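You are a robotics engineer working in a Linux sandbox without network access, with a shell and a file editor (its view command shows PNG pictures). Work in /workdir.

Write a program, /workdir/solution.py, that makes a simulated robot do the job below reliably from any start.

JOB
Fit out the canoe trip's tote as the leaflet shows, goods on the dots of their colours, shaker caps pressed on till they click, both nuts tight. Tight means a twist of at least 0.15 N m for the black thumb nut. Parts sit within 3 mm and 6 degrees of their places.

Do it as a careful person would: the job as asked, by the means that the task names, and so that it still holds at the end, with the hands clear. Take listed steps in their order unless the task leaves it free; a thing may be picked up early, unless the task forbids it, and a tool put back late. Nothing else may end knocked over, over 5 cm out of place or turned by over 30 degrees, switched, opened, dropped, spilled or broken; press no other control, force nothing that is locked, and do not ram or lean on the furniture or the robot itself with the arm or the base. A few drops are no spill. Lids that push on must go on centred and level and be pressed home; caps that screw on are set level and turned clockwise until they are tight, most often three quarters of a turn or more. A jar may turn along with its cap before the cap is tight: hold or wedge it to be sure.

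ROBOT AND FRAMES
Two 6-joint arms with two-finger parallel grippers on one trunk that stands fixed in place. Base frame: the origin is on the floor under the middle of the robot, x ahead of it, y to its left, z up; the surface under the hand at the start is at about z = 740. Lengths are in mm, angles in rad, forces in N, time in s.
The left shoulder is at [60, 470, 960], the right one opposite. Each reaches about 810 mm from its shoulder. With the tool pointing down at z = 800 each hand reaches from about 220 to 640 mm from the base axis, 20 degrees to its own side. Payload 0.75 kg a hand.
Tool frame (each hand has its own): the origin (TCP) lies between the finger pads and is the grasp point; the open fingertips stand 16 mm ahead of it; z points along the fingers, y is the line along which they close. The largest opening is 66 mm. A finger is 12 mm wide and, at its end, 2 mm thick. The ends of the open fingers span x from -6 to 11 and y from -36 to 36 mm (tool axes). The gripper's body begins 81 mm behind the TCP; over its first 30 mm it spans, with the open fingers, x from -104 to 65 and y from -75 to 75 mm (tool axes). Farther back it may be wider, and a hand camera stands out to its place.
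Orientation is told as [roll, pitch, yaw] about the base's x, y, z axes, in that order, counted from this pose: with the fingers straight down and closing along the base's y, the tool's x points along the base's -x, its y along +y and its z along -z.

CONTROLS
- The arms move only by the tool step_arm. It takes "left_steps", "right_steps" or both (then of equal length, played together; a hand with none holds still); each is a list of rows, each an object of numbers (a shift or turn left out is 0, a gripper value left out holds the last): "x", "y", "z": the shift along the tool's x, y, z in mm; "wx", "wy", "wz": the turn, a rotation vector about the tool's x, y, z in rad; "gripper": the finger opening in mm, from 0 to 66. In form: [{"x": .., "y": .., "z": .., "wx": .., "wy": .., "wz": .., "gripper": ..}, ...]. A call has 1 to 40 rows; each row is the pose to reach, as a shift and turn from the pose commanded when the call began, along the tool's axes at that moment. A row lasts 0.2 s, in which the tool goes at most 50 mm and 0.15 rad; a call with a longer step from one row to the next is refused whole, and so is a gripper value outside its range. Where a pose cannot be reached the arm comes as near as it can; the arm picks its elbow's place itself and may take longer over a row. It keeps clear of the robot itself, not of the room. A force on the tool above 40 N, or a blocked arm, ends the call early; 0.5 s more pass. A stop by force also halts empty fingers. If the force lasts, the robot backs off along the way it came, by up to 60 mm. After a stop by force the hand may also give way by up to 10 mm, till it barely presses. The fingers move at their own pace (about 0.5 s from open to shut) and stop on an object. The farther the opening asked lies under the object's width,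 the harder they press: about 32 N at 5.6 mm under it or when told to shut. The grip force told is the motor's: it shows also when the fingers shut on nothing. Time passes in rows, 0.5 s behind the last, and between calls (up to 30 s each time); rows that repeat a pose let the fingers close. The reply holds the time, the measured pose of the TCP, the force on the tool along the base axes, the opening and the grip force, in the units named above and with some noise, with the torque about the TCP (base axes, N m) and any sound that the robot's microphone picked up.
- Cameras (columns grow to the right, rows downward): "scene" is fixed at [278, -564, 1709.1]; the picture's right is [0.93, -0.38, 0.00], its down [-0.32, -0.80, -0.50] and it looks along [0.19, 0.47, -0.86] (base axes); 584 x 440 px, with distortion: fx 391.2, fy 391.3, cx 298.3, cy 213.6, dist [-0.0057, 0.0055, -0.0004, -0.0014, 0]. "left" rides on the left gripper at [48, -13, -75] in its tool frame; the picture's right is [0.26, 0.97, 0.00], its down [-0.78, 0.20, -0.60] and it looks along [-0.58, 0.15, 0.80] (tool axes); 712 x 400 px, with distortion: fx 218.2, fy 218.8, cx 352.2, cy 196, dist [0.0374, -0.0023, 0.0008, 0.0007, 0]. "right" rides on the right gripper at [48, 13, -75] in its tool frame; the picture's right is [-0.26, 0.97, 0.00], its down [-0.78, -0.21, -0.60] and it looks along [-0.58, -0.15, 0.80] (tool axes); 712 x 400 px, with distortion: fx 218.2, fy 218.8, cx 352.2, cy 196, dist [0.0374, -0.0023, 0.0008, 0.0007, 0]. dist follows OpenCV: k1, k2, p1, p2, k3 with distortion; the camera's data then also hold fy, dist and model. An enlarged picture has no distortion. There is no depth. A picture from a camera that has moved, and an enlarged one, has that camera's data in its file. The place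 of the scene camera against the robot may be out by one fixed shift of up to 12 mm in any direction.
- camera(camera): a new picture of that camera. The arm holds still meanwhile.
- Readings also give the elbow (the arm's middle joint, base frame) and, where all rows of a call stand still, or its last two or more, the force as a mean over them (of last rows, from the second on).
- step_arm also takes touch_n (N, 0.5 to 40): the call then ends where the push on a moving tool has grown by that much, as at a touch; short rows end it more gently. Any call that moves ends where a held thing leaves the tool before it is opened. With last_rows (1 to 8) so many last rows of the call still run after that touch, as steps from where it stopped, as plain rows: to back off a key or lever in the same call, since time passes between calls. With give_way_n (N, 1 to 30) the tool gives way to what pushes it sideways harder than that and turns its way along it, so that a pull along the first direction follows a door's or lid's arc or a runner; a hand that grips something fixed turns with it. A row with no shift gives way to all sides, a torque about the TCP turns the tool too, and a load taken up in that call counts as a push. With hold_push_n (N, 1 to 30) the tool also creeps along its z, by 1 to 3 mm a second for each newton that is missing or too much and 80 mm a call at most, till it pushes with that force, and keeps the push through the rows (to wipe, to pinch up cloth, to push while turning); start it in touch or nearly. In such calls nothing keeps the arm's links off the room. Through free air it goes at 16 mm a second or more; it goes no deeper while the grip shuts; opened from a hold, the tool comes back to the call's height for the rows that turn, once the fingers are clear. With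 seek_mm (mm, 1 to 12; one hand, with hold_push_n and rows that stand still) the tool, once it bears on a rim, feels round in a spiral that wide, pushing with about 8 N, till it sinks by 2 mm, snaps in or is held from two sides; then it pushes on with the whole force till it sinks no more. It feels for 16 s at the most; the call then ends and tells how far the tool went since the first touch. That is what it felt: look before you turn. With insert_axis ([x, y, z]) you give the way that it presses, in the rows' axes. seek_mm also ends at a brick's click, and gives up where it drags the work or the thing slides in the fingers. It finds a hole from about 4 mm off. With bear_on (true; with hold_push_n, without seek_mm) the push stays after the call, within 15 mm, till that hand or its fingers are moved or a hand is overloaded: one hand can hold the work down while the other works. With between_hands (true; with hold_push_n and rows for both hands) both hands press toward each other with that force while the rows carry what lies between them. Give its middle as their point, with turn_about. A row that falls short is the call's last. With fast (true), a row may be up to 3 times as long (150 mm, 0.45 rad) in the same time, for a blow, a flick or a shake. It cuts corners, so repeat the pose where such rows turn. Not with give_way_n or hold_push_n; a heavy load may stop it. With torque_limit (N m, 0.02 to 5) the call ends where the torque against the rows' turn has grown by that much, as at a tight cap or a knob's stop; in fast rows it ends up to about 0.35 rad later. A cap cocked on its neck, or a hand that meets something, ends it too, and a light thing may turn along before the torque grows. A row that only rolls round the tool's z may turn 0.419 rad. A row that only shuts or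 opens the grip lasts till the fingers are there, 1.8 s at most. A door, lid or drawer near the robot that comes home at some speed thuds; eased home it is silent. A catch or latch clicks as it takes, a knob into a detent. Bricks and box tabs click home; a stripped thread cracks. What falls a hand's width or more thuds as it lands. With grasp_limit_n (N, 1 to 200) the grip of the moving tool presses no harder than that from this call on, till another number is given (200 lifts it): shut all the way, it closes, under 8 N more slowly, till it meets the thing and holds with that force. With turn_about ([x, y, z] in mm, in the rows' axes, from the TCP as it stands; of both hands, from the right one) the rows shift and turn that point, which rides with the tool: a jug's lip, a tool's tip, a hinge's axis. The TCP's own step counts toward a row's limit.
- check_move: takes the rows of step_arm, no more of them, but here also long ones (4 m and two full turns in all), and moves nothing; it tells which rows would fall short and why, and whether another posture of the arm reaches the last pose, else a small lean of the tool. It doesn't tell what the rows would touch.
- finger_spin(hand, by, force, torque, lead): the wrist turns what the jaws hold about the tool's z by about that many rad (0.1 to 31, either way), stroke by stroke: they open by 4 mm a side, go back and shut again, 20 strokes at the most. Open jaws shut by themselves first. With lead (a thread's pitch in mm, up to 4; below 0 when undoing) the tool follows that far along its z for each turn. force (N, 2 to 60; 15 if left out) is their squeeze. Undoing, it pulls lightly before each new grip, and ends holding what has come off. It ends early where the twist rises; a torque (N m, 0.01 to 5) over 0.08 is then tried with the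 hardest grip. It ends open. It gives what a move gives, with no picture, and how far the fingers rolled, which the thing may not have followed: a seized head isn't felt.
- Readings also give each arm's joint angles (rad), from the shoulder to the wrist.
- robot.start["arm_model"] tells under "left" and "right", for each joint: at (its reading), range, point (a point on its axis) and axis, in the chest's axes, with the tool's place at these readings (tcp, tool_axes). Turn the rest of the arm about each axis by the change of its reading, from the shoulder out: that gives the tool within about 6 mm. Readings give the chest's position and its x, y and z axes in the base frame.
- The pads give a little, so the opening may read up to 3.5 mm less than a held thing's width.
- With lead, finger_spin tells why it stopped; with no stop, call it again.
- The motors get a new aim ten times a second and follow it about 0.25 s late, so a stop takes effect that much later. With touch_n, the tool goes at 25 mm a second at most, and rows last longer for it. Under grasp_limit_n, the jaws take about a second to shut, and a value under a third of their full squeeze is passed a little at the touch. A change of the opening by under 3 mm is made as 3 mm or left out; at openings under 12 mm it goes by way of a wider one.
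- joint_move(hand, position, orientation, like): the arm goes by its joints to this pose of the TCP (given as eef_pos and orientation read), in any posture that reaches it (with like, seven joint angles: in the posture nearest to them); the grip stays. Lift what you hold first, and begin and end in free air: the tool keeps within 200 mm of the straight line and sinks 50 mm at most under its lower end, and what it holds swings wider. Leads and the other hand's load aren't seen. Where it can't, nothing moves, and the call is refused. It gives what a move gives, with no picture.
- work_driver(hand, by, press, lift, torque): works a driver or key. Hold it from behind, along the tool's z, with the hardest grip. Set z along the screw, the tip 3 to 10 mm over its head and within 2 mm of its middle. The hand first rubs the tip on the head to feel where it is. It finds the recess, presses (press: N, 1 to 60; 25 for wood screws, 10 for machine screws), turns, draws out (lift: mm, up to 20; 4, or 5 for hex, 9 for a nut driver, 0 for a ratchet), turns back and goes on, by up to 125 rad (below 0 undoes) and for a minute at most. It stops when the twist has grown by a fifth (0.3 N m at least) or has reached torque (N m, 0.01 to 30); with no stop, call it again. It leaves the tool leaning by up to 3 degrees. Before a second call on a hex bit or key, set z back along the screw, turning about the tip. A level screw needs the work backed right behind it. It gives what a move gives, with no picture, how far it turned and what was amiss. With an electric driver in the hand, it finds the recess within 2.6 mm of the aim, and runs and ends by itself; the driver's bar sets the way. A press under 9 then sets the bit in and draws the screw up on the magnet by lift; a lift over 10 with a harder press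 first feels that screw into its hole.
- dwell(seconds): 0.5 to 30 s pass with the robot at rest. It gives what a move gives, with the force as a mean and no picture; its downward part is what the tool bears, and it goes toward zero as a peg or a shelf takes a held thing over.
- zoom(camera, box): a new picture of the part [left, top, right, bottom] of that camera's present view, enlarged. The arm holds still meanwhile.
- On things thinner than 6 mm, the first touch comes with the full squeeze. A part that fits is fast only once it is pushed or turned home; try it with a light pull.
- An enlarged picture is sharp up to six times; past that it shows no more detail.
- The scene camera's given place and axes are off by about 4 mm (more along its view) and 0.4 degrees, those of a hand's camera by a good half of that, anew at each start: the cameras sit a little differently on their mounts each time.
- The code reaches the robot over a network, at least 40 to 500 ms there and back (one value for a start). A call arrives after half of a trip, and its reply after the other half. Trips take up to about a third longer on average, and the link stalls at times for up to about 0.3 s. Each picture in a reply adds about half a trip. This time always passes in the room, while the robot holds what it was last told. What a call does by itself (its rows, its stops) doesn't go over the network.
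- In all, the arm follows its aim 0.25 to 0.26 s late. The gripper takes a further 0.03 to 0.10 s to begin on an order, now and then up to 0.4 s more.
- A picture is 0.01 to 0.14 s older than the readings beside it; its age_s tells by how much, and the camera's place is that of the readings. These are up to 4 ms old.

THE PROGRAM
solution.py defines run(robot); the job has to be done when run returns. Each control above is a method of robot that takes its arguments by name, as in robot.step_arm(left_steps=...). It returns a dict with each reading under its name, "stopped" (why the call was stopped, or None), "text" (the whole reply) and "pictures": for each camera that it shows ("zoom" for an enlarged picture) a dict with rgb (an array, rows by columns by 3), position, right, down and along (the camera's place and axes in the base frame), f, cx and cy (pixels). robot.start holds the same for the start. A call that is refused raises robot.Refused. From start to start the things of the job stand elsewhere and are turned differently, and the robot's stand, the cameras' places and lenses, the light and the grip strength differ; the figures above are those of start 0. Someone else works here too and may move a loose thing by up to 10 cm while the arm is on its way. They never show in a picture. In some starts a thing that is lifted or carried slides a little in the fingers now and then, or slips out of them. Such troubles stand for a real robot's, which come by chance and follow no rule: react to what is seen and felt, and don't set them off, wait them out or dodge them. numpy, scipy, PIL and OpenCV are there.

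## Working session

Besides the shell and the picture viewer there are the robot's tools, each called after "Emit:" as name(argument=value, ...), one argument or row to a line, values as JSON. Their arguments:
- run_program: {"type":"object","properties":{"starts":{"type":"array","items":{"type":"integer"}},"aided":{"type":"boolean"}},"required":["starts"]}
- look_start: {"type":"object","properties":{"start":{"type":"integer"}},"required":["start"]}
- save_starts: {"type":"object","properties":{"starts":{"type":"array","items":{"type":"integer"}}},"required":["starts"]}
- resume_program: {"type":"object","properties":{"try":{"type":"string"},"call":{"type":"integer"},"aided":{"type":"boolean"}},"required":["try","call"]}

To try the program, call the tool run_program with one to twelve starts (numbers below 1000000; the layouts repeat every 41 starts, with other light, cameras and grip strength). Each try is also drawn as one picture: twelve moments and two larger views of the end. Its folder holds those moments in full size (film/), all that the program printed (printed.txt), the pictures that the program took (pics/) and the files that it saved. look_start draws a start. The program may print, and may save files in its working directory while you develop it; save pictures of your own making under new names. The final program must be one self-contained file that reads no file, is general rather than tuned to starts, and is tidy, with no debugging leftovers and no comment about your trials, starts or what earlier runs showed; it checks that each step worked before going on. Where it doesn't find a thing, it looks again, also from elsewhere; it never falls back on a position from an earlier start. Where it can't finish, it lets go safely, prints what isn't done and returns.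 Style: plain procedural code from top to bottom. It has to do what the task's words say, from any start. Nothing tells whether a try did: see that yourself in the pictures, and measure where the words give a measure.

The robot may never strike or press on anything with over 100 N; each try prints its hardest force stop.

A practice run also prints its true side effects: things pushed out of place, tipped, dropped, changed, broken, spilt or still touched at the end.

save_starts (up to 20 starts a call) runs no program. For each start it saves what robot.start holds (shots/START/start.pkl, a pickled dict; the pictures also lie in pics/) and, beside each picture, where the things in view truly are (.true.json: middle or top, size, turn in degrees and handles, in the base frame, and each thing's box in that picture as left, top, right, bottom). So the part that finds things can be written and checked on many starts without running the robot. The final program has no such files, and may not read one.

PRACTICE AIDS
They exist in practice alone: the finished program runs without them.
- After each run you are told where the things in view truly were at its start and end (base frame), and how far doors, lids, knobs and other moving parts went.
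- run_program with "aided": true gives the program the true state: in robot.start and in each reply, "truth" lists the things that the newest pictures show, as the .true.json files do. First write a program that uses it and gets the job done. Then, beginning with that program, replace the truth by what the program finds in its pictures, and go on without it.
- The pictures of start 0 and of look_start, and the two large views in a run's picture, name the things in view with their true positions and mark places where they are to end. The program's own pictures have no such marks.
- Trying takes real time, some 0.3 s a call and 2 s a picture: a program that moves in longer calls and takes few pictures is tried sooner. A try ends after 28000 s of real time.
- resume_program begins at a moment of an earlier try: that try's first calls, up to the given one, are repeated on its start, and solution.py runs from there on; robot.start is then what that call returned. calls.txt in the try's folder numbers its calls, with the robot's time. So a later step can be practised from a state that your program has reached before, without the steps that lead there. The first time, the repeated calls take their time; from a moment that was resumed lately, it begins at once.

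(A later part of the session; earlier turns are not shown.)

```bash
cd /workdir/dev; cat src/05_vision.py src/06_calib.py
```

```text
# ---------------------------------------------------------------- pictures and edge fits

WIDE = {"f": 218.2, "cx": 352.2, "cy": 196.0, "size": (712, 400)}


def project(view, points):
    seen = apply(inverse(view["pose"]), points)
    depth = np.maximum(seen[..., 2:], 1e-3)
    return view["f"] * seen[..., :2] / depth + (view["cx"], view["cy"])


def in_frame(view, pixels, margin=3):
    return ((pixels >= margin) & (pixels <= np.array(view["size"]) - 1 - margin)).all(-1)


def wide_view(hand, T):
    return dict(WIDE, pose=T @ true_mount(hand))


def snap(hand, points=None, margin=8):
    """An enlarged picture from a hand's camera, of its whole view or of the part that holds the points."""
    arm = ARMS[hand]
    box = np.array([0, 0, *WIDE["size"]], float)
    if points is not None:
        view = wide_view(hand, tool(hand))
        pixels = np.clip(project(view, points), 0, WIDE["size"])
        middle, half = (pixels.max(0) + pixels.min(0)) / 2, (pixels.max(0) - pixels.min(0)) / 2 + margin
        half = min(356.0, max(half[0], half[1] * 1.78, 60.0)) * np.array([1, 1 / 1.78])
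        middle = np.clip(middle, half, WIDE["size"] - half)
        box = np.concatenate([middle - half, middle + half])
    picture = note(STATE["robot"].zoom(camera=hand, box=[round(v) for v in box]))["pictures"]["zoom"]
    axes = Rotation.from_matrix(np.array([picture["right"], picture["down"], picture["along"]]).T).as_matrix()
    read = pose(picture["position"], axes) @ inverse(MOUNT[hand])
    arm["looks"] += 1
    bias = np.concatenate([read[:3, 3] - arm["read"][:3, 3], turn_of(read @ inverse(arm["read"]))])
    arm["bias"] += (bias - arm["bias"]) / min(arm["looks"], 8)
    q = arm["q"] = backward(hand, read)
    carry_along(hand)
    rgb = np.asarray(picture["rgb"], np.uint8)
    view = {"hand": hand, "q": q, "tool": true_tool(hand, q), "width": arm["width"], "rgb": rgb, "size": rgb.shape[1::-1],
            "f": picture["f"], "cx": picture["cx"], "cy": picture["cy"]}
    view["pose"] = view["tool"] @ true_mount(hand)
    view["hands"] = fingers(view["tool"], arm["width"]) + other_arm(hand)
    view['call'] = STATE['calls']; LOG.append(('view', {k: (cv2.imencode('.jpg', v, [1, 97])[1] if k == 'rgb' else v) for k, v in view.items()}, [dict(t) for t in THINGS], STATE.get('truth'), {h: ARMS[h]['trim'].copy() for h in HANDS}))  #DBG
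    return view


def toned(view, coarse=1):
    """The picture with its dark parts lifted and its grain smoothed."""
    if ("toned", coarse) not in view:
        view["toned", coarse] = cv2.GaussianBlur(np.sqrt(view["rgb"].astype(np.float32) * 255), (0, 0), 0.4 + 0.4 * coarse)
    return view["toned", coarse]


def sampled(image, pixels, outside=None):
    border = {"borderMode": cv2.BORDER_REPLICATE} if outside is None else {"borderValue": (outside,) * 3}
    return cv2.remap(image, pixels.astype(np.float32), None, cv2.INTER_LINEAR, **border)


def covered(view, points):
    """Which of the points lie behind the robot's fingers or its other arm."""
    return hidden(points, view["pose"][:3, 3], solids_of(view["hands"], 0.8))


def outline(view, thing, others):
    """The visible edge points of a thing: their places, their pixels and the edges' normals in the picture."""
    form, eye = SHAPES[thing["kind"]], view["pose"][:3, 3]
    rows = [form["edges"]]
    near = apply(inverse(thing["pose"]), eye)
    for a, ra, b, rb in form["barrels"]:
        axis = np.subtract(b, a)
        share = (near - a) @ axis / (axis @ axis)
        aside = near - a - share * axis
        reach, radius = np.linalg.norm(aside), ra + (rb - ra) * share
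        if abs(radius) < reach:
            for s in (-1, 1):
                out = rot_about(axis / np.linalg.norm(axis) * s * math.acos(radius / reach)) @ aside / reach
                rows.append(edge(a + ra * out, b + rb * out))
    rows = np.vstack(rows)
    points = apply(thing["pose"], rows[:, :3])
    pixels = project(view, points)
    along = project(view, points + rows[:, 3:] @ thing["pose"][:3, :3].T) - pixels
    length = np.linalg.norm(along, axis=1)
    keep = np.flatnonzero(in_frame(view, pixels) & (length > 4 * SPREAD[:len(rows)]))
    keep = keep[~hidden(points[keep], eye, solids_of([thing], -0.4))]
    keep = keep[~hidden(points[keep], eye, solids_of([t for t in others if t is not thing], -0.3))]
    keep = keep[~covered(view, points[keep])]
    along = along[keep] / length[keep, None]
    return points[keep], pixels[keep], np.column_stack([along[:, 1], -along[:, 0]])


def edge_profiles(view, pixels, normals, reach, coarse):
    """The colour contrast across each edge point, in half steps from -reach to reach; a step is coarse pixels."""
    steps = np.arange(-2 * reach - 2, 2 * reach + 3) / 2 * coarse
    across = pixels[:, None] + steps[:, None] * normals[:, None]
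    along = np.column_stack([-normals[:, 1], normals[:, 0]])[:, None]
    colours = sum(sampled(toned(view, coarse), across + k * coarse * along) for k in (-1.5, 0.0, 1.5)) / 3
    contrast = np.linalg.norm(colours[:, 4:] - colours[:, :-4], axis=2)
    return np.where(in_frame(view, across[:, 2:-2], 1), contrast, 0)


def edge_rates(view, points, normals):
    """How far each edge moves across itself in the picture for a shift of its point, in pixels per mm."""
    seen = apply(inverse(view["pose"]), points)
    rates = np.column_stack([normals, -(normals * seen[:, :2]).sum(1) / seen[:, 2]]) * view["f"] / seen[:, 2:]
    return rates @ view["pose"][:3, :3].T


def loose(item, shift, turn=0.0, about=None):
    """A thing or view whose pose a fit may change, by about that many mm and degrees along the axes of about."""
    sigma = np.concatenate([np.broadcast_to(shift, 3), np.radians(np.broadcast_to(turn, 3))])
    return {"item": item, "first": item["pose"], "about": twisted(twist_of(item["pose"] if about is None else about)),
            "sigma": np.maximum(sigma, (1e-3, 1e-3, 1e-3, 1e-6, 1e-6, 1e-6))}


def gather(views, things, free, reach, doubt):
    """Edge profiles of the things in the views, with how each answers to the free poses (in sigmas).

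    The profiles are made coarse enough for doubt sigmas to move an edge by no more than a few steps.
    """
    profiles, slopes, owners = [], [], []
    others = THINGS + [t for t in things if not any(t is known for known in THINGS)]
    for view in views:
        for index, thing in enumerate(things):
            points, pixels, normals = outline(view, thing, others)
            if not len(points):
                continue
            rates = edge_rates(view, points, normals)
            slope = np.zeros((len(points), 6 * len(free)))
            for k, entry in enumerate(free):
                way = 1 if entry["item"] is thing or entry["item"] is thing.get("on") else -1 if entry["item"] is view else 0
                if way:
                    local = rates @ entry["about"][:3, :3]
                    arms = apply(inverse(entry["about"]), points)
                    slope[:, 6 * k:6 * k + 6] = way * np.hstack([local, np.cross(arms, local)]) * entry["sigma"]
            coarse = int(np.clip(round(doubt * np.median(np.linalg.norm(slope, axis=1)) / 5), 1, 5))
            profiles.append(edge_profiles(view, pixels, normals, reach, coarse))
            slopes.append(slope / coarse)
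            owners.append(np.full(len(points), index))
    if not profiles:
        return np.zeros((0, 4 * reach + 1)), np.zeros((0, 6 * len(free))), np.zeros(0, int)
    return np.vstack(profiles), np.vstack(slopes), np.concatenate(owners)


def edge_peaks(profiles):
    """Where each profile has its peaks, as a strength from 0 to 1, and the peaks' places to a part of a step."""
    left, middle, right = profiles[:, :-2], profiles[:, 1:-1], profiles[:, 2:]
    peak = (middle > left) & (middle >= right) & (middle > 3.0)
    fine = np.where(peak, 0.5 * (left - right) / np.minimum(left - 2 * middle + right, -1e-6), 0)
    places = (np.arange(middle.shape[1]) - middle.shape[1] // 2 + fine) / 2
    return np.where(peak, middle ** 2 / (middle ** 2 + 10.0 ** 2), 0), places


def best_guess(strength, slopes, state, rng):
    """Search all free poses at once for the shift that puts most edges on peaks."""
    pick = rng.permutation(len(slopes))[:500]
    strength, slopes = strength[pick].astype(np.float32), slopes[pick]
    worth = max(10.0, len(pick) / 6)
    rows, middle = np.arange(len(pick)), strength.shape[1] // 2
    guesses, spread = np.zeros((1, len(state))), 1.0
    for blur, count, keep in ((6.0, 3000, 30), (4.0, 1500, 15), (2.5, 900, 6), (2.0, 500, 1)):
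        table = cv2.sepFilter2D(strength, -1, np.exp(-0.5 * (np.arange(-18, 19) / blur) ** 2), np.ones(1), borderType=cv2.BORDER_CONSTANT)
        table = np.minimum(table, 1.0)
        table[:, [0, -1]] = table.mean()
        scale = np.minimum(spread, blur / (1e-6 + np.sqrt((slopes ** 2).mean(0)))) if spread < 1 else 1.0
        trials = np.vstack([guesses, guesses[rng.integers(len(guesses), size=count)] + scale * rng.normal(size=(count, len(state)))])
        places = np.clip(np.rint(2 * trials @ slopes.T).astype(int) + middle, 0, 2 * middle)
        score = table[rows, places].mean(1) * worth - 0.5 * ((trials + state) ** 2).sum(1) / 2
        guesses, spread = trials[np.argsort(-score)[:keep]], spread * 0.4
    return guesses[0]


def fit(views, things, free, reach=12):
    """Change the free poses so that the things' edges lie on those in the pictures.

    Returns for each thing the share of its visible edge points that found an edge and their number, and leaves
    in each free entry how sure its pose now is (spread, in mm and rad) and what the pictures told of it (weight).
    """
    rng = np.random.default_rng(1)
    state = np.zeros(6 * len(free))
    for width, doubt in ((reach, 1.0), (4, 0.5), (2, 0.2), (1, 0.0)):
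        first = doubt == 1.0
        profiles, slopes, owners = gather(views, things, free, reach if first else 2 * width + 1, doubt)
        if len(profiles) < 6:
            for entry in free:
                entry.update(spread=entry["sigma"], weight=np.zeros((6, 6)))
            return [(0.0, 0)] * len(things)
        strength, places = edge_peaks(profiles)
        change = best_guess(strength, slopes, state, rng) if first else np.zeros(len(state))
        for _ in range(4):
            off = places - (slopes @ change)[:, None]
            merit = strength / (1 + (off / (2.0 if first else max(0.7, 0.6 * width))) ** 2) ** 2
            best = np.arange(len(merit)), merit.argmax(1)
            weights = merit[best]
            told = slopes.T @ (slopes * weights[:, None])
            change = np.linalg.solve(told + np.eye(len(state)), slopes.T @ (weights * places[best]) - state)
        state += change
        for k, entry in enumerate(free):
            move = entry["about"] @ twisted(state[6 * k:6 * k + 6] * entry["sigma"]) @ inverse(entry["about"])
            put(entry["item"], move @ entry["first"])
    spread = np.sqrt(np.diag(np.linalg.inv(told + np.eye(len(state)))))
    for k, entry in enumerate(free):
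        part = slice(6 * k, 6 * k + 6)
        entry.update(spread=spread[part] * entry["sigma"], weight=told[part, part] / np.outer(entry["sigma"], entry["sigma"]))
    found = np.where(np.abs(off[best]) < 1.3, strength[best], 0)
    return [(found[owners == i].mean() if (owners == i).any() else 0.0, int((owners == i).sum())) for i in range(len(things))]


def overall(shares):
    """The share of all the edge points of several things that found an edge."""
    shares = np.reshape(shares, (-1, 2))
    return shares[:, 0] @ shares[:, 1] / (shares[:, 1].sum() + 5)


def plan_view(view, z, corner, size, cell):
    """The picture laid onto the level plane at height z, and where in it that plane is in sight of the camera."""
    x, y = np.meshgrid(corner[0] + cell * np.arange(size[0]), corner[1] + cell * np.arange(size[1]))
    pixels = project(view, np.dstack([x, y, 0 * x + z]))
    if "clear" not in view:
        u, v = np.meshgrid(np.arange(0, view["size"][0] + 4, 4.0), np.arange(0, view["size"][1] + 4, 4.0))
        rays = np.column_stack([(u.ravel() - view["cx"]) / view["f"], (v.ravel() - view["cy"]) / view["f"], np.ones(u.size)])
        view["clear"] = (~covered(view, apply(view["pose"], 130 * rays))).reshape(u.shape).astype(np.float32)
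    seen = (sampled(view["clear"], pixels / 4, 0) > 0.99) & in_frame(view, pixels, 1)
    return sampled(toned(view), pixels), seen


# ---------------------------------------------------------------- finding the tote and calibrating the arms

TRIM_SIGMA = np.concatenate([np.radians([3, 2, 2, 6, 3, 3]), [2, 2, 2], np.radians([0.25] * 3),
                             np.radians([1e-3, 0.04, 0.08, 0.2, 0.2, 1e-3]), np.radians([0.1, 0.25, 0.1, 0.1, 0.1, 0.03]),
                             [3, 3, 1.5], np.radians([0.3, 0.3, 1e-3])])


def disc(inner, outer, cell):
    steps = cell * np.arange(-int(outer / cell), int(outer / cell) + 1)
    radius = np.hypot(*np.meshgrid(steps, steps))
    kernel = ((radius >= inner) & (radius <= outer)).astype(np.float32)
    return kernel / kernel.sum()


def find_dots(view, around, radius, yaws):
    """Look for the pattern of coloured dots; returns which dots were seen, and their places on the tote's floor."""
    cell, pad = 2.0, 60
    size = int(2 * radius / cell) + 2 * pad
    corner = np.array(around[:2]) - cell * size / 2
    image, seen = plan_view(view, TABLE + FLOOR, corner, (size, size), cell)
    image = np.log(image ** 2 / 255 + 12)
    inside, outside = (cv2.filter2D(image, -1, disc(a, b, cell)) for a, b in ((0, 11), (21, 27)))
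    uneven = np.sqrt(np.maximum(0, cv2.filter2D(image ** 2, -1, disc(0, 13, cell)) - cv2.filter2D(image, -1, disc(0, 13, cell)) ** 2).sum(2))
    tint, whole = inside - outside, cv2.filter2D(seen.astype(np.float32), -1, disc(0, 22, cell)) > 0.97
    likeness = []
    for wanted in DOT_TINTS:
        size_of, share = np.linalg.norm(wanted), tint @ wanted / (wanted @ wanted)
        astray = np.linalg.norm(tint - share[..., None] * wanted, axis=2) / size_of
        likeness.append((whole * np.exp(-(astray / 0.4) ** 2 - (np.log(np.maximum(share, 1e-3)) / 0.6) ** 2
                                        - (uneven / (0.3 * size_of)) ** 2)).astype(np.float32))
    near = [cv2.dilate(like, np.ones((7, 7))) for like in likeness]
    best = (0.0,)
    for yaw in yaws:
        for scale in (0.93, 1.0, 1.07):
            steps = np.rint(scale * DOTS @ rot_z(yaw).T / cell).astype(int)[:, :2]
            total = sum(like[pad + j:size - pad + j, pad + i:size - pad + i] for like, (i, j) in zip(near, steps))
            row, column = np.unravel_index(total.argmax(), total.shape)
            best = max(best, (total[row, column], steps + (pad + column, pad + row)), key=lambda entry: entry[0])
    which, places = [], []
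    for index, (i, j) in enumerate(best[1] if best[0] > 2 else ()):
        patch = likeness[index][j - 5:j + 6, i - 5:i + 6]
        if patch.size == 121 and patch.max() > 0.25:
            weights = np.maximum(patch - 0.6 * patch.max(), 0)
            middle = np.array([weights.sum(0), weights.sum(1)]) @ np.arange(-5, 6) / weights.sum()
            which.append(index)
            places.append([*(corner + cell * (middle + (i, j))), TABLE + FLOOR])
    dbg('    dots', best[0], which)  #DBG
    return which, np.array(places)


def laid_on(model, places):
    """The level pose that lays the model points on the places."""
    a, b = model - model.mean(0), places - places.mean(0)
    yaw = math.atan2((a[:, 0] * b[:, 1] - a[:, 1] * b[:, 0]).sum(), (a[:, :2] * b[:, :2]).sum())
    return flat(*(places.mean(0) - rot_z(yaw) @ model.mean(0))[:2], yaw)


def sight_of_tote(view, around, radius, yaws, doubt):
    """Where the camera stands in the tote's frame, from the dots and then the edges; None if it isn't plain to see."""
    which, places = find_dots(view, around, radius, yaws)
    if len(which) < 5:
        return None
    tote = {"kind": "tote", "pose": laid_on(DOTS[which], places)}
    pixels, dots, first = project(view, places), apply(tote["pose"], DOTS[which]), view["pose"]
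    scale = np.array([40, 40, 10, 0.1, 0.1, 0.1]) * doubt
    frame = pose(first[:3, 3])

    def misfit(x):
        trial = dict(view, pose=frame @ twisted(x * scale) @ inverse(frame) @ first)
        return np.concatenate([(project(trial, dots) - pixels).ravel() / (view["f"] / 250), x])

    view = dict(view, pose=frame @ twisted(least_squares(misfit, np.zeros(6), loss="soft_l1").x * scale) @ inverse(frame) @ first)
    for shift, turn in ((2.0, 2.0), (1.0, 0.5)):
        entry = loose(tote, shift, turn)
        (share, count), = fit([view], [tote], [entry], reach=12)
    dbg('    sight', share, count, entry['spread'][:3], np.degrees(entry['spread'][3:]))  #DBG
    if share < 0.45 or count < 150:
        return None
    return {"hand": view["hand"], "q": view["q"], "tote": inverse(view["pose"]) @ tote["pose"], "weight": entry["weight"]}


def calibrate(sights):
    """Fit both arms' errors and the tote's place to all sights of the tote; returns the tote's pose."""
    def camera(sight, trim):
        return true_tool(sight["hand"], sight["q"], trim) @ true_mount(sight["hand"], trim)

    roots = []
    for sight in sights:
        spread = np.linalg.inv(sight["weight"] + 1e-6 * np.eye(6)) + np.diag([0.2, 0.2, 0.2, 6e-4, 6e-4, 6e-4]) ** 2
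        roots.append(np.linalg.cholesky(np.linalg.inv(spread)).T)

    def misfits(x):
        trims = {"left": x[3:33] * TRIM_SIGMA, "right": x[33:] * TRIM_SIGMA}
        seat = inverse(flat(*x[:3]))
        return [root @ twist_of(seat @ camera(sight, trims[sight["hand"]]) @ sight["tote"]) for sight, root in zip(sights, roots)]

    seen = camera(sights[0], ARMS[sights[0]["hand"]]["trim"]) @ sights[0]["tote"]
    first = np.concatenate([seen[:2, 3], [yaw_of(seen)]] + [ARMS[hand]["trim"] / TRIM_SIGMA for hand in HANDS])
    x = least_squares(lambda x: np.concatenate(misfits(x) + [x[3:]]), first, loss="soft_l1", f_scale=3.0, x_scale="jac", max_nfev=25).x
    for hand, trim in zip(HANDS, x[3:].reshape(2, -1) * TRIM_SIGMA):
        ARMS[hand].update(trim=trim, stand=true_stand(hand, trim))
    dbg('  calib', len(sights), x[:2], math.degrees(x[2]), np.array([np.linalg.norm(m) for m in misfits(x)]).round(1))  #DBG
    return flat(*x[:3])


def lookout(hand, point, eye, yaw):
    """The tool pose whose camera stands at eye and has the point in the clear part of its picture."""
    sight = (np.asarray(point, float) - eye) / np.linalg.norm(np.asarray(point, float) - eye)
    axes = pointing_down(yaw)
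    clear = axes @ np.array([-math.sin(0.17), 0.0, math.cos(0.17)])
    turn = np.cross(clear, sight)
    axes = rot_about(turn / (np.linalg.norm(turn) + 1e-9) * math.acos(min(1.0, clear @ sight))) @ axes
    return pose(eye - axes @ MOUNT[hand][:3, 3], axes)


def calibration_stands(hand, tote, count):
    """Joint angles that differ as much as they can and from which the hand sees the dots."""
    rng = np.random.default_rng(2)
    dots, stands = apply(tote["pose"], DOTS), []
    for _ in range(2500):
        eye = apply(tote["pose"], (rng.uniform(-330, 330), rng.uniform(-190, 190), rng.uniform(290, 430)))
        T = lookout(hand, dots.mean(0) + rng.normal(size=3) * (40, 40, 0), eye, rng.uniform(-math.pi, math.pi))
        q = joints_for(hand, T, 0.15)
        if q is None or T[2, 3] < TABLE + STUD + 65 or T[0, 3] > tote["pose"][0, 3] + 60 or T[2, 2] > -0.7:
            continue
        view = wide_view(hand, T)
        rim = np.vstack([dots + 20 * heading(a) for a in (0, 1.57, 3.14, 4.71)])
        seen = in_frame(view, project(view, rim), 15) & ~hidden(rim, eye, solids_of(fingers(T, OPEN) + [tote], -0.3))
        if seen.reshape(4, 8).all(0).sum() >= 7:
            stands.append(q)
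        if len(stands) > 90:
            break
    chosen = [ARMS[hand]["q"]]
    for _ in range(min(count, len(stands))):
        chosen.append(max(stands, key=lambda q: min(np.linalg.norm((q - c) * (2, 2, 1.2, 2, 1.5, 0.5)) for c in chosen)))
    return sorted(chosen[1:], key=lambda q: q[5] * np.sign(-ARMS[hand]["q"][5] + 1e-6))


def find_tote_and_calibrate():
    sights, tote = [], None
    for hand in HANDS:
        park(hand)
    for hand in HANDS:
        for x, y, yaw in ((470, 30, 0.0), (560, 30, 0.0), (400, 30, 0.0), (480, 30, 3.0), (480, 150, 0.0), (480, -100, 0.0)):
            if tote is not None:
                x, y = (np.array((x, y)) - (470, 30)) / 2 + tote["pose"][:2, 3]
            eye = np.array([min(x - 110, 400), y * 0.6 + 130 * SIDE[hand], 1130])
            q = joints_for(hand, lookout(hand, (x, y, TABLE), eye, -yaw * SIDE[hand]))
            if q is None:
                continue
            sweep(hand, [q], 40.0)
            view = snap(hand, [(x + a, y + b, TABLE) for a in (-150, 150) for b in (-230, 230)])
            sight = sight_of_tote(view, (x, y), 220, np.radians(np.arange(0, 360, 4)), 1.0)
            if sight:
                break
        else:
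            raise Trouble("the tote isn't to be found")
        sights.append(sight)
        tote = {"kind": "tote", "name": "tote", "pose": calibrate(sights)}
        for number, q in enumerate(calibration_stands(hand, tote, STATE.get('ncal', 9))):
            sweep(hand, [q], 40.0)
            view = snap(hand, apply(tote["pose"], [(a, b, c) for a in (-140, 140) for b in (-74, 74) for c in (0, WALL)]))
            sight = sight_of_tote(view, tote["pose"][:3, 3], 50, yaw_of(tote["pose"]) + np.radians([-8, -4, 0, 4, 8]), 0.5)
            if sight:
                sights.append(sight)
                if number < 2:
                    tote["pose"] = calibrate(sights)
        tote["pose"] = calibrate(sights)
        park(hand)
    LOG.append(('sights', sights))  #DBG
    THINGS.append(tote)
    return tote
```

```bash
cd /workdir/dev; cat src/07_survey.py src/08_plan.py
```

```text
# ---------------------------------------------------------------- finding the loose things

SURVEY = (((250, 430), (280, 460), 0.0), ((330, 330), (470, 600), 0.9), ((330, 440), (470, 450), 0.0),
          ((410, 400), (690, 430), 0.0), ((370, 470), (480, 240), -1.1), ((390, 200), (700, 130), -0.1),
          ((340, 170), (500, 130), 0.0), ((330, 130), (390, -20), -0.9), ((260, 240), (390, 220), 0.0), ((270, 140), (290, 130), 0.0))


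def survey_views(attempt):
    """Pictures of the whole table from both hands; each attempt looks from other places."""
    views = []
    for hand in HANDS:
        s = SIDE[hand]
        for (ex, ey), (x, y), yaw in SURVEY:
            eye = np.array([ex, s * ey, 1160.0]) + 60 * min(attempt, 1) * heading(s * (2.1 * attempt - 0.5))
            T = lookout(hand, (x, s * y, TABLE), eye, s * yaw)
            q = joints_for(hand, T)
            if q is not None:
                sweep(hand, [q], 40.0)
                views.append(snap(hand, apply(T, [(x, y, 350) for x in (-70, 150) for y in (-300, 300)])))
            else: dbg('survey pose out of reach', hand, ex, ey)  #DBG
        park(hand)
    return views


CELL = 2.0
CORNER = (170.0, -760.0)
CELLS = (350, 760)
ROUND = ("flask", "shaker", "capped shaker", "tin", "cap", "nut")
YAWS = {"table": (2, 0.25), "leaflet": (20, 1), "tote": (60, 1.5), "rack": (15, 1), "bar": (90, 1.5),
        **{kind: (0, 1) for kind in ROUND}}
COLOURS = {
    "oil flask": (0.17, 0.02, -0.80), "syrup flask": (0.11, -0.39, -0.92), "soap flask": (-0.63, -0.31, -0.02),
    "match tin": (-0.34, -0.34, -0.35), "salt shaker": (0.04, 0.01, -0.02), "pepper shaker": (-0.96, -0.99, -1.0),
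    "cinnamon shaker": (-0.28, -0.71, -1.02), "chili shaker": (-0.15, -0.94, -1.02),
    "cap": (-0.70, -0.20, -0.52), "nut": (-0.75, -0.78, -0.75),
}
PATTERNS = {
    "table": {0: SHAPES["table"]["edges"]},
    "leaflet": {0: edge((0, -212, 0), (0, 212, 0)), 84: edge((48.5, -202, 0), (48.5, 202, 0))},
    "tote": {52: np.vstack([edge((-x, -y, 0), (x, -y, 0), (x, y, 0), (-x, y, 0), (-x, -y, 0)) for x, y in ((139.5, 73.5), (129.5, 63.5))])},
    "long divider": {60: np.vstack([edge((-134, y, 0), (134, y, 0)) for y in (-2.5, 2.5)])},
    "short divider": {60: np.vstack([edge((-68, y, 0), (68, y, 0)) for y in (-2.5, 2.5)])},
    "bar": {14: np.vstack([edge((-134, y, 0), (134, y, 0)) for y in (-11, 11)]
                          + [ring(x, 0, 0, r) for x in (-STUD_X, STUD_X) for r in (13, 13, 4, 4)])},
    "nut": {14: np.vstack([ring(0, 0, 0, 13.5), ring(0, 0, 0, 3.5)])},
    "cap": {14: ring(0, 0, 0, 23.2)},
    "shaker": {74: ring(0, 0, 0, 23.9), 84: ring(0, 0, 0, 18)},
    "flask": {88: ring(0, 0, 0, 24.3), 114: ring(0, 0, 0, 13.2)},
    "tin": {95: ring(0, 0, 0, 22.6)},
}


def edge_map(views, z):
    """Where the views agree on an edge in the plane z over the table, as twice its angle in a complex number."""
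    total, count = 0, 0.7
    for view in views:
        image, seen = plan_view(view, TABLE + z, CORNER, CELLS, CELL)
        slope = (cv2.Sobel(image, -1, 1, 0) + 1j * cv2.Sobel(image, -1, 0, 1)) / 8
        doubled = (slope ** 2).sum(2)
        seen = cv2.erode(seen.astype(np.uint8), np.ones((3, 3)))
        total, count = total + seen * doubled / (np.abs(doubled) + 3.0 ** 2), count + seen
    return (total / count).astype(np.complex64)


def pattern_of(thing):
    if thing["kind"] != "rack":
        return PATTERNS[thing["kind"]]
    seats = [(inverse(thing["pose"]) @ rider["pose"], PATTERNS[rider["kind"]][60]) for rider in riders_of(thing)]
    return {68: np.vstack([rows + (*seat[:2, 3], 0, 0, 0, 0) for seat, rows in seats])}


def matches(maps, views, pattern, yaws, count):
    """The best few level poses for a thing, by how well its pattern of edges lies on the maps."""
    best, turn = -1.0, 0.0
    for yaw in yaws:
        score = 0.0
        for z, rows in pattern.items():
            if z not in maps:
                maps[z] = edge_map(views, z)
            points, along = rows[:, :3] @ rot_z(yaw).T / CELL, rows[:, 3:] @ rot_z(yaw).T
            half = np.abs(points[:, :2]).max(0).astype(int) + 2
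            doubled = -(along[:, 0] + 1j * along[:, 1]) ** 2 / len(rows) / len(pattern)
            for part in (np.real, np.imag):
                kernel = np.zeros(2 * half[::-1] + 1, np.float32)
                np.add.at(kernel, tuple((np.rint(points[:, :2]).astype(int) + half).T[::-1]), part(doubled))
                score = score + cv2.filter2D(part(maps[z]).copy(), -1, kernel, borderType=cv2.BORDER_CONSTANT)
        best, turn = np.maximum(best, score), np.where(score > best, yaw, turn)
    peaks = np.argwhere(best == cv2.dilate(best, np.ones((15, 15))))
    peaks = peaks[np.argsort(-best[tuple(peaks.T)])[:count]]
    return [(best[j, i], flat(CORNER[0] + CELL * i, CORNER[1] + CELL * j, turn[j, i])) for j, i in peaks]


def colour_of(thing, views):
    """The colour of a round thing, as the logarithm of its ratio to the table's around it."""
    heights, radius = {"nut": ((14.4,), 9), "cap": ((14,), 15), "flask": ((25, 45, 93), 24)}.get(thing["kind"], ((15, 30, 42), 23.9))
    turns = np.arange(24) * math.pi / 12
    points = apply(thing["pose"], [(*((20 if z == 93 else radius) * heading(a))[:2], z) for z in heights for a in turns])
    around = apply(thing["pose"], [r * heading(a) for r in (45, 70, 95) for a in turns])
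    solids, ratios = solids_of([t for t in THINGS if t is not thing] + [thing], -0.5), []
    for view in views:
        colours = []
        for places in (points, around):
            pixels = project(view, places)
            keep = in_frame(view, pixels) & ~hidden(places, view["pose"][:3, 3], solids) & ~covered(view, places)
            colours.append(2 * np.log(sampled(toned(view), pixels[keep][None])[0] + 8) if keep.sum() > 5 else None)
        if colours[0] is not None and colours[1] is not None:
            ratios.extend(colours[0] - np.median(colours[1], axis=0))
    return np.median(ratios, axis=0) if ratios else np.full(3, 9.0)


def colour_miss(name, colour):
    miss = colour - COLOURS.get(name, colour)
    return np.linalg.norm(miss - 0.65 * miss.mean())


def has_room(thing, T):
    """Whether the thing at T would be on the table and clear of all that is known."""
    points = skin_of(thing) * (0.8, 0.8, 0.8) + (0, 0, 1)
    for table in named("table"):
        x, y, _ = apply(inverse(table["pose"]) @ T, (0, 0, 0))
        if x < (300 if thing["kind"] == "leaflet" else 5) or abs(y) > 645:
            return False
    others = [known for known in THINGS if known["kind"] != "table" and known is not thing and known.get("on") is not thing]
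    return gap(apply(T, points), solids_of(others)) > 0


def refine(thing, views):
    """Fit a thing that stands on the table to the pictures that show most of it; returns how well it fits."""
    group = [thing] + riders_of(thing)
    views = sorted(views, key=lambda view: -sum(len(outline(view, part, THINGS)[0]) for part in group))[:3]
    turn = 0.0 if thing["kind"] in ROUND else 0.7
    return overall(fit(views, group, [loose(thing, (2, 2, 0.3), (0, 0, turn))], reach=8))


def search(wanted, views, maps, yaws, least):
    """Look for things of one kind, and add those that are found to the known things; returns the others."""
    kind, found = wanted[0]["kind"], []
    for score, T in matches(maps, views, pattern_of(wanted[0]), yaws, len(wanted) + 16):
        trial = {"kind": kind, "pose": T}
        if score > least and len(found) < len(wanted) + 2 and (kind == "table" or has_room(wanted[0], T)):
            colour = colour_of(trial, views) if kind in ROUND else np.zeros(3)
            found.append((T, [score - 0.6 * max(0.0, colour_miss(thing["name"], colour) - 0.15) for thing in wanted]))
    scores = np.array([row for _, row in found]).reshape(-1, len(wanted))
    dbg('    search', kind, scores.max(1, initial=0))  #DBG
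    for row, column in zip(*linear_sum_assignment(scores, maximize=True)):
        if scores[row, column] > least:
            put(wanted[column], found[row][0])
            THINGS.append(wanted[column])
            refine(wanted[column], views)
    return [thing for thing in wanted if not any(thing is known for known in THINGS)]


def new_thing(name, kind=None):
    return {"kind": kind or name, "name": name, "pose": flat(0, 0)}


def named(name):
    return [thing for thing in THINGS if thing["name"] == name]


def survey(missing, views):
    """Find the missing things on the table, with more pictures from elsewhere as long as some don't show."""
    for attempt in range(3):
        views, maps = views + (survey_views(attempt) if attempt else []), {}
        for least in (0.52, 0.36):
            for kind, (most, step) in YAWS.items():
                wanted = [thing for thing in missing if thing["kind"] == kind]
                if wanted:
                    yaws = yaw_of(wanted[0]["pose"]) + np.radians(np.arange(-most, most + step / 2, step))
                    missing = [thing for thing in missing if thing["kind"] != kind] + search(wanted, views, maps, yaws, least)
        if not missing:
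            return
    raise Trouble("not to be found: " + ", ".join(thing["name"] for thing in missing))


def find_all():
    """Find everything that the job needs, and what stands around it."""
    rack = new_thing("rack")
    for y in RACK_ROWS:
        THINGS.append(dict(new_thing("short divider" if y else "long divider"), on=rack, pose=flat(0, y, z=TABLE + 8)))
    missing = [new_thing("table"), new_thing("leaflet"), rack, new_thing("bar")]
    missing += [new_thing(name, kind) for name, (kind, *_) in GOODS.items()]
    survey(missing + [new_thing(name) for name in ["cap"] * 4 + ["nut"] * 2], survey_views(0))


def find_again():
    """Find anew all that stands loose on the table."""
    views = survey_views(0)
    missing = [thing for thing in THINGS if thing["kind"] in ROUND + ("bar",) and not thing.get("on")]
    for thing in missing:
        forget(thing)
    for thing in named("tote") + named("rack"):
        if (thing["kind"] == "tote" or riders_of(thing)) and refine(thing, views) < 0.4:
            missing.append(thing)
            forget(thing)
    survey(missing, views)


# ---------------------------------------------------------------- choosing grips

# For each kind: the places along it and the heights at which the fingers may pinch it, its width there, its top,
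# and how high over its seat in the tote it is clear of all around.
HOLDS = {
    "long divider": ((-46, -33, -20, 20, 33, 46), (42,), 5.0, 60.0, 58.0),
    "short divider": ((-44, -36, -28, -21, 21, 28, 36, 44), (42, 49), 5.0, 60.0, 75.0),
    "bar": ((-50, -25, 0, 25, 50), (9.5,), 24.0, 16.0, 41.0),
    "flask": ((0,), (66, 76), 48.6, 114.0, 72.0),
    "tin": ((0,), (66, 76), 46.6, 95.0, 72.0),
    "shaker": ((0,), (60, 67), 47.8, 84.0, 72.0),
    "capped shaker": ((0,), (60, 67, 80), 47.8, 89.0, 72.0),
    "cap": ((0,), (10,), 47.6, 14.0, 35.0),
    "nut": ((0,), (11,), 27.3, 14.4, 30.0),
}
LEANS = np.radians([0, 6, 12, 18, 24, 30, 36, 42, 48, 51, 54, 57, 60, 63, 66])


def grip_at(x, z, lean, aside=1.5):
    """The tool's pose in a thing's frame when the ends of the fingers pinch the point (x, 0, z)."""
    return pose((x, 0, z), pointing_down(0.0, lean)) @ pose((-aside, 0, -10))


def grips_of(kind):
    """The ways to hold a kind of thing, with their costs, the best first."""
    places, heights, *_ = HOLDS[kind]
    grips = []
    for lean in np.unique(np.concatenate([LEANS, -LEANS])):
        for x in places:
            for z in heights:
                low = max(z, 2.0 + 6.5 * math.cos(lean) + 7 * abs(math.sin(lean)))
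                grips.append(((lean / 0.6) ** 2 + (x / 90) ** 2 + (z - heights[0]) / 100, lean,
                              grip_at(x, low, lean, 0.0 if kind == "nut" else 1.5)))
    return sorted(grips, key=lambda grip: grip[0])


def site(thing, P, base, among=None):
    """A place on the table or on a base where a thing is taken or left; the fingers go straight up and down by rise."""
    _, heights, width, top, high = HOLDS[thing["kind"]]
    snug = base is not None and base["kind"] != "rack"
    others = [known for known in among or THINGS if known is not thing]
    return {"thing": thing, "pose": P, "base": base, "stances": {},
            "opening": min(OPEN, width + (7 if snug else 20 if thing["kind"] in ROUND else 12)),
            "rise": high if snug else max(30.0, top - heights[0] + 22),
            "solids": solids_of(others), "finger solids": solids_of([known for known in others if known["kind"] != "table"])}


def source_of(thing):
    return site(thing, thing["pose"], thing.get("on"))


def seat_site(thing, base, seat, among=None):
    """The place where a thing is to end; a nut has to get there in an upright hand."""
    return dict(site(thing, base["pose"] @ seat, base, among), upright=thing["kind"] == "nut")


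def room_at(place, hand, q):
    parts = arm_parts(hand, q, place["opening"])
    room = min(room_for(parts[2:3], place["solids"]), off_base(hand, q) - 4)
    return room if room < 0 else min(room, room_for(parts[:2], place["finger solids"]) + 2.5)


def stances(place, hand, lean, grip):
    """The turns of the thing about its upright at which this hand can work at the place with this grip, and their costs."""
    key = hand, grip.tobytes()
    if key not in place["stances"]:
        found = place["stances"][key] = []
        turns = np.arange(0, 360, 10 if place["thing"]["kind"] in ROUND else 180)
        for turn in np.radians(() if lean and place.get("upright") else turns):
            P = place["pose"] @ pose(axes=rot_z(turn))
            T = P @ grip
            if np.linalg.norm(apply(T, (0, 0, -WRIST_TO_TCP)) - SHOULDER[hand]) > 620:
                continue
            q, top = joints_for(hand, T, 0.08), joints_for(hand, shifted(T, place["rise"] * UP), 0.02)
            room = -1 if q is None or top is None or np.abs(q - top).max() > 0.9 else room_at(place, hand, q)
            if room > 4.5:
                cost = (0.08 * max(0.0, 11 - room) + 0.02 * q[5] ** 2 + 0.03 * q[3] ** 2
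                        + 2 * max(0.0, 0.62 - top[2]) + 10 * max(0.0, q[1] - 1.13))
                found.append({"cost": cost, "pose": P, "q": q})
    return place["stances"][key]


def best_carry(source, target, limit=9.0, hands=HANDS):
    """The best hand, grip and stances for carrying a thing from one place to another; None if there is none."""
    best = None
    for cost, lean, grip in grips_of(source["thing"]["kind"]):
        for hand in hands:
            if cost < limit and stances(source, hand, lean, grip):
                for b in stances(target, hand, lean, grip):
                    for a in stances(source, hand, lean, grip):
                        total = cost + a["cost"] + b["cost"] + 0.03 * (a["q"][5] - b["q"][5]) ** 2
                        if total < limit:
                            limit, best = total, {"cost": total, "hand": hand, "grip": grip, "from": a, "to": b, "onto": target}
    return best


def free_spots(thing):
    """Poses on the table where the thing would stand well clear of all others."""
    table, skin_points = named("table")[0]["pose"], skin_of(thing)
    yaws, room = ((0.0,), 24) if thing["kind"] in ROUND else (np.radians(range(0, 180, 30)), 16)
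    solids = solids_of([known for known in THINGS if known is not thing and known["kind"] != "table"])
    spots = [table @ flat(x, y, yaw, 0.0) for x in range(45, 420, 25) for y in range(-575, 576, 25) for yaw in yaws]
    return [flat(*P[:2, 3], yaw_of(P)) for P in spots
            if on_table(apply(P, skin_points), 15, 430) and gap(apply(P, skin_points), solids) > room]


def perches():
    """Flat tops in the tote, on which a cap or a nut may wait for the other hand."""
    tops = {"capped shaker": (0,), "tin": (0,), "bar": (-50, 0, 50)}
    return [pose(apply(rider["pose"], (x, 0, HOLDS[rider["kind"]][3])))
            for rider in riders_of(named("tote")[0]) for x in tops.get(rider["kind"], ())]


def on_table(points, near, far):
    """Whether the points lie over the table, between these distances from its front edge."""
    x, y, _ = apply(inverse(named("table")[0]["pose"]), points).T
    return x.min() > near and x.max() < far and np.abs(y).max() < 625


def beyond(hand, P):
    """How far a place lies outside the ring in which the hand works upright."""
    distance = np.linalg.norm((P[:3, 3] - SHOULDER[hand])[:2])
    return max(0.0, distance - 555, 330 - distance)


def relay(source, spots, target, hand, limit):
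    """The best carry to one of the first spots from which the hand goes on to the target, or lifts the thing if there is none."""
    best, tried = None, []
    for P in spots:
        if len(tried) < 12 and all(np.linalg.norm(P[:3, 3] - other[:3, 3]) > 45 for other in tried):
            tried.append(P)
            spot = site(source["thing"], P, named("tote")[0] if P[2, 3] > TABLE + WALL else None)
            onward = best_carry(spot, target or spot, limit, [hand])
            there = onward and best_carry(source, spot, (limit - onward["cost"]) / 0.6)
            if there:
                limit, best = 0.6 * there["cost"] + onward["cost"], there
    return best


def next_carry(thing, target):
    """The next carry toward a place: right to it, or to a spot on the table from which the hands manage better."""
    source = source_of(thing)
    direct, first, second = best_carry(source, target), best_carry(source, source), best_carry(target, target)
    if thing["kind"] not in ROUND or not first or not second or direct and direct["cost"] < 0.6 * first["cost"] + second["cost"] + 1:
        return direct
    slack = beyond(first["hand"], source["pose"])
    spots = free_spots(thing) + (perches() if thing["kind"] in ("cap", "nut") else [])
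    spots.sort(key=lambda P: 2 * beyond(second["hand"], P) + max(0.0, beyond(first["hand"], P) - slack)
               + 0.1 * np.linalg.norm(P[:3, 3] - source["pose"][:3, 3]))
    shared = sorted(spots, key=lambda P: sum(beyond(hand, P) ** 2 for hand in HANDS))
    return (relay(source, spots, target, second["hand"], direct["cost"] - 0.8 if direct else 9.0) or direct
            or relay(source, shared, None, second["hand"], 9.0))
```

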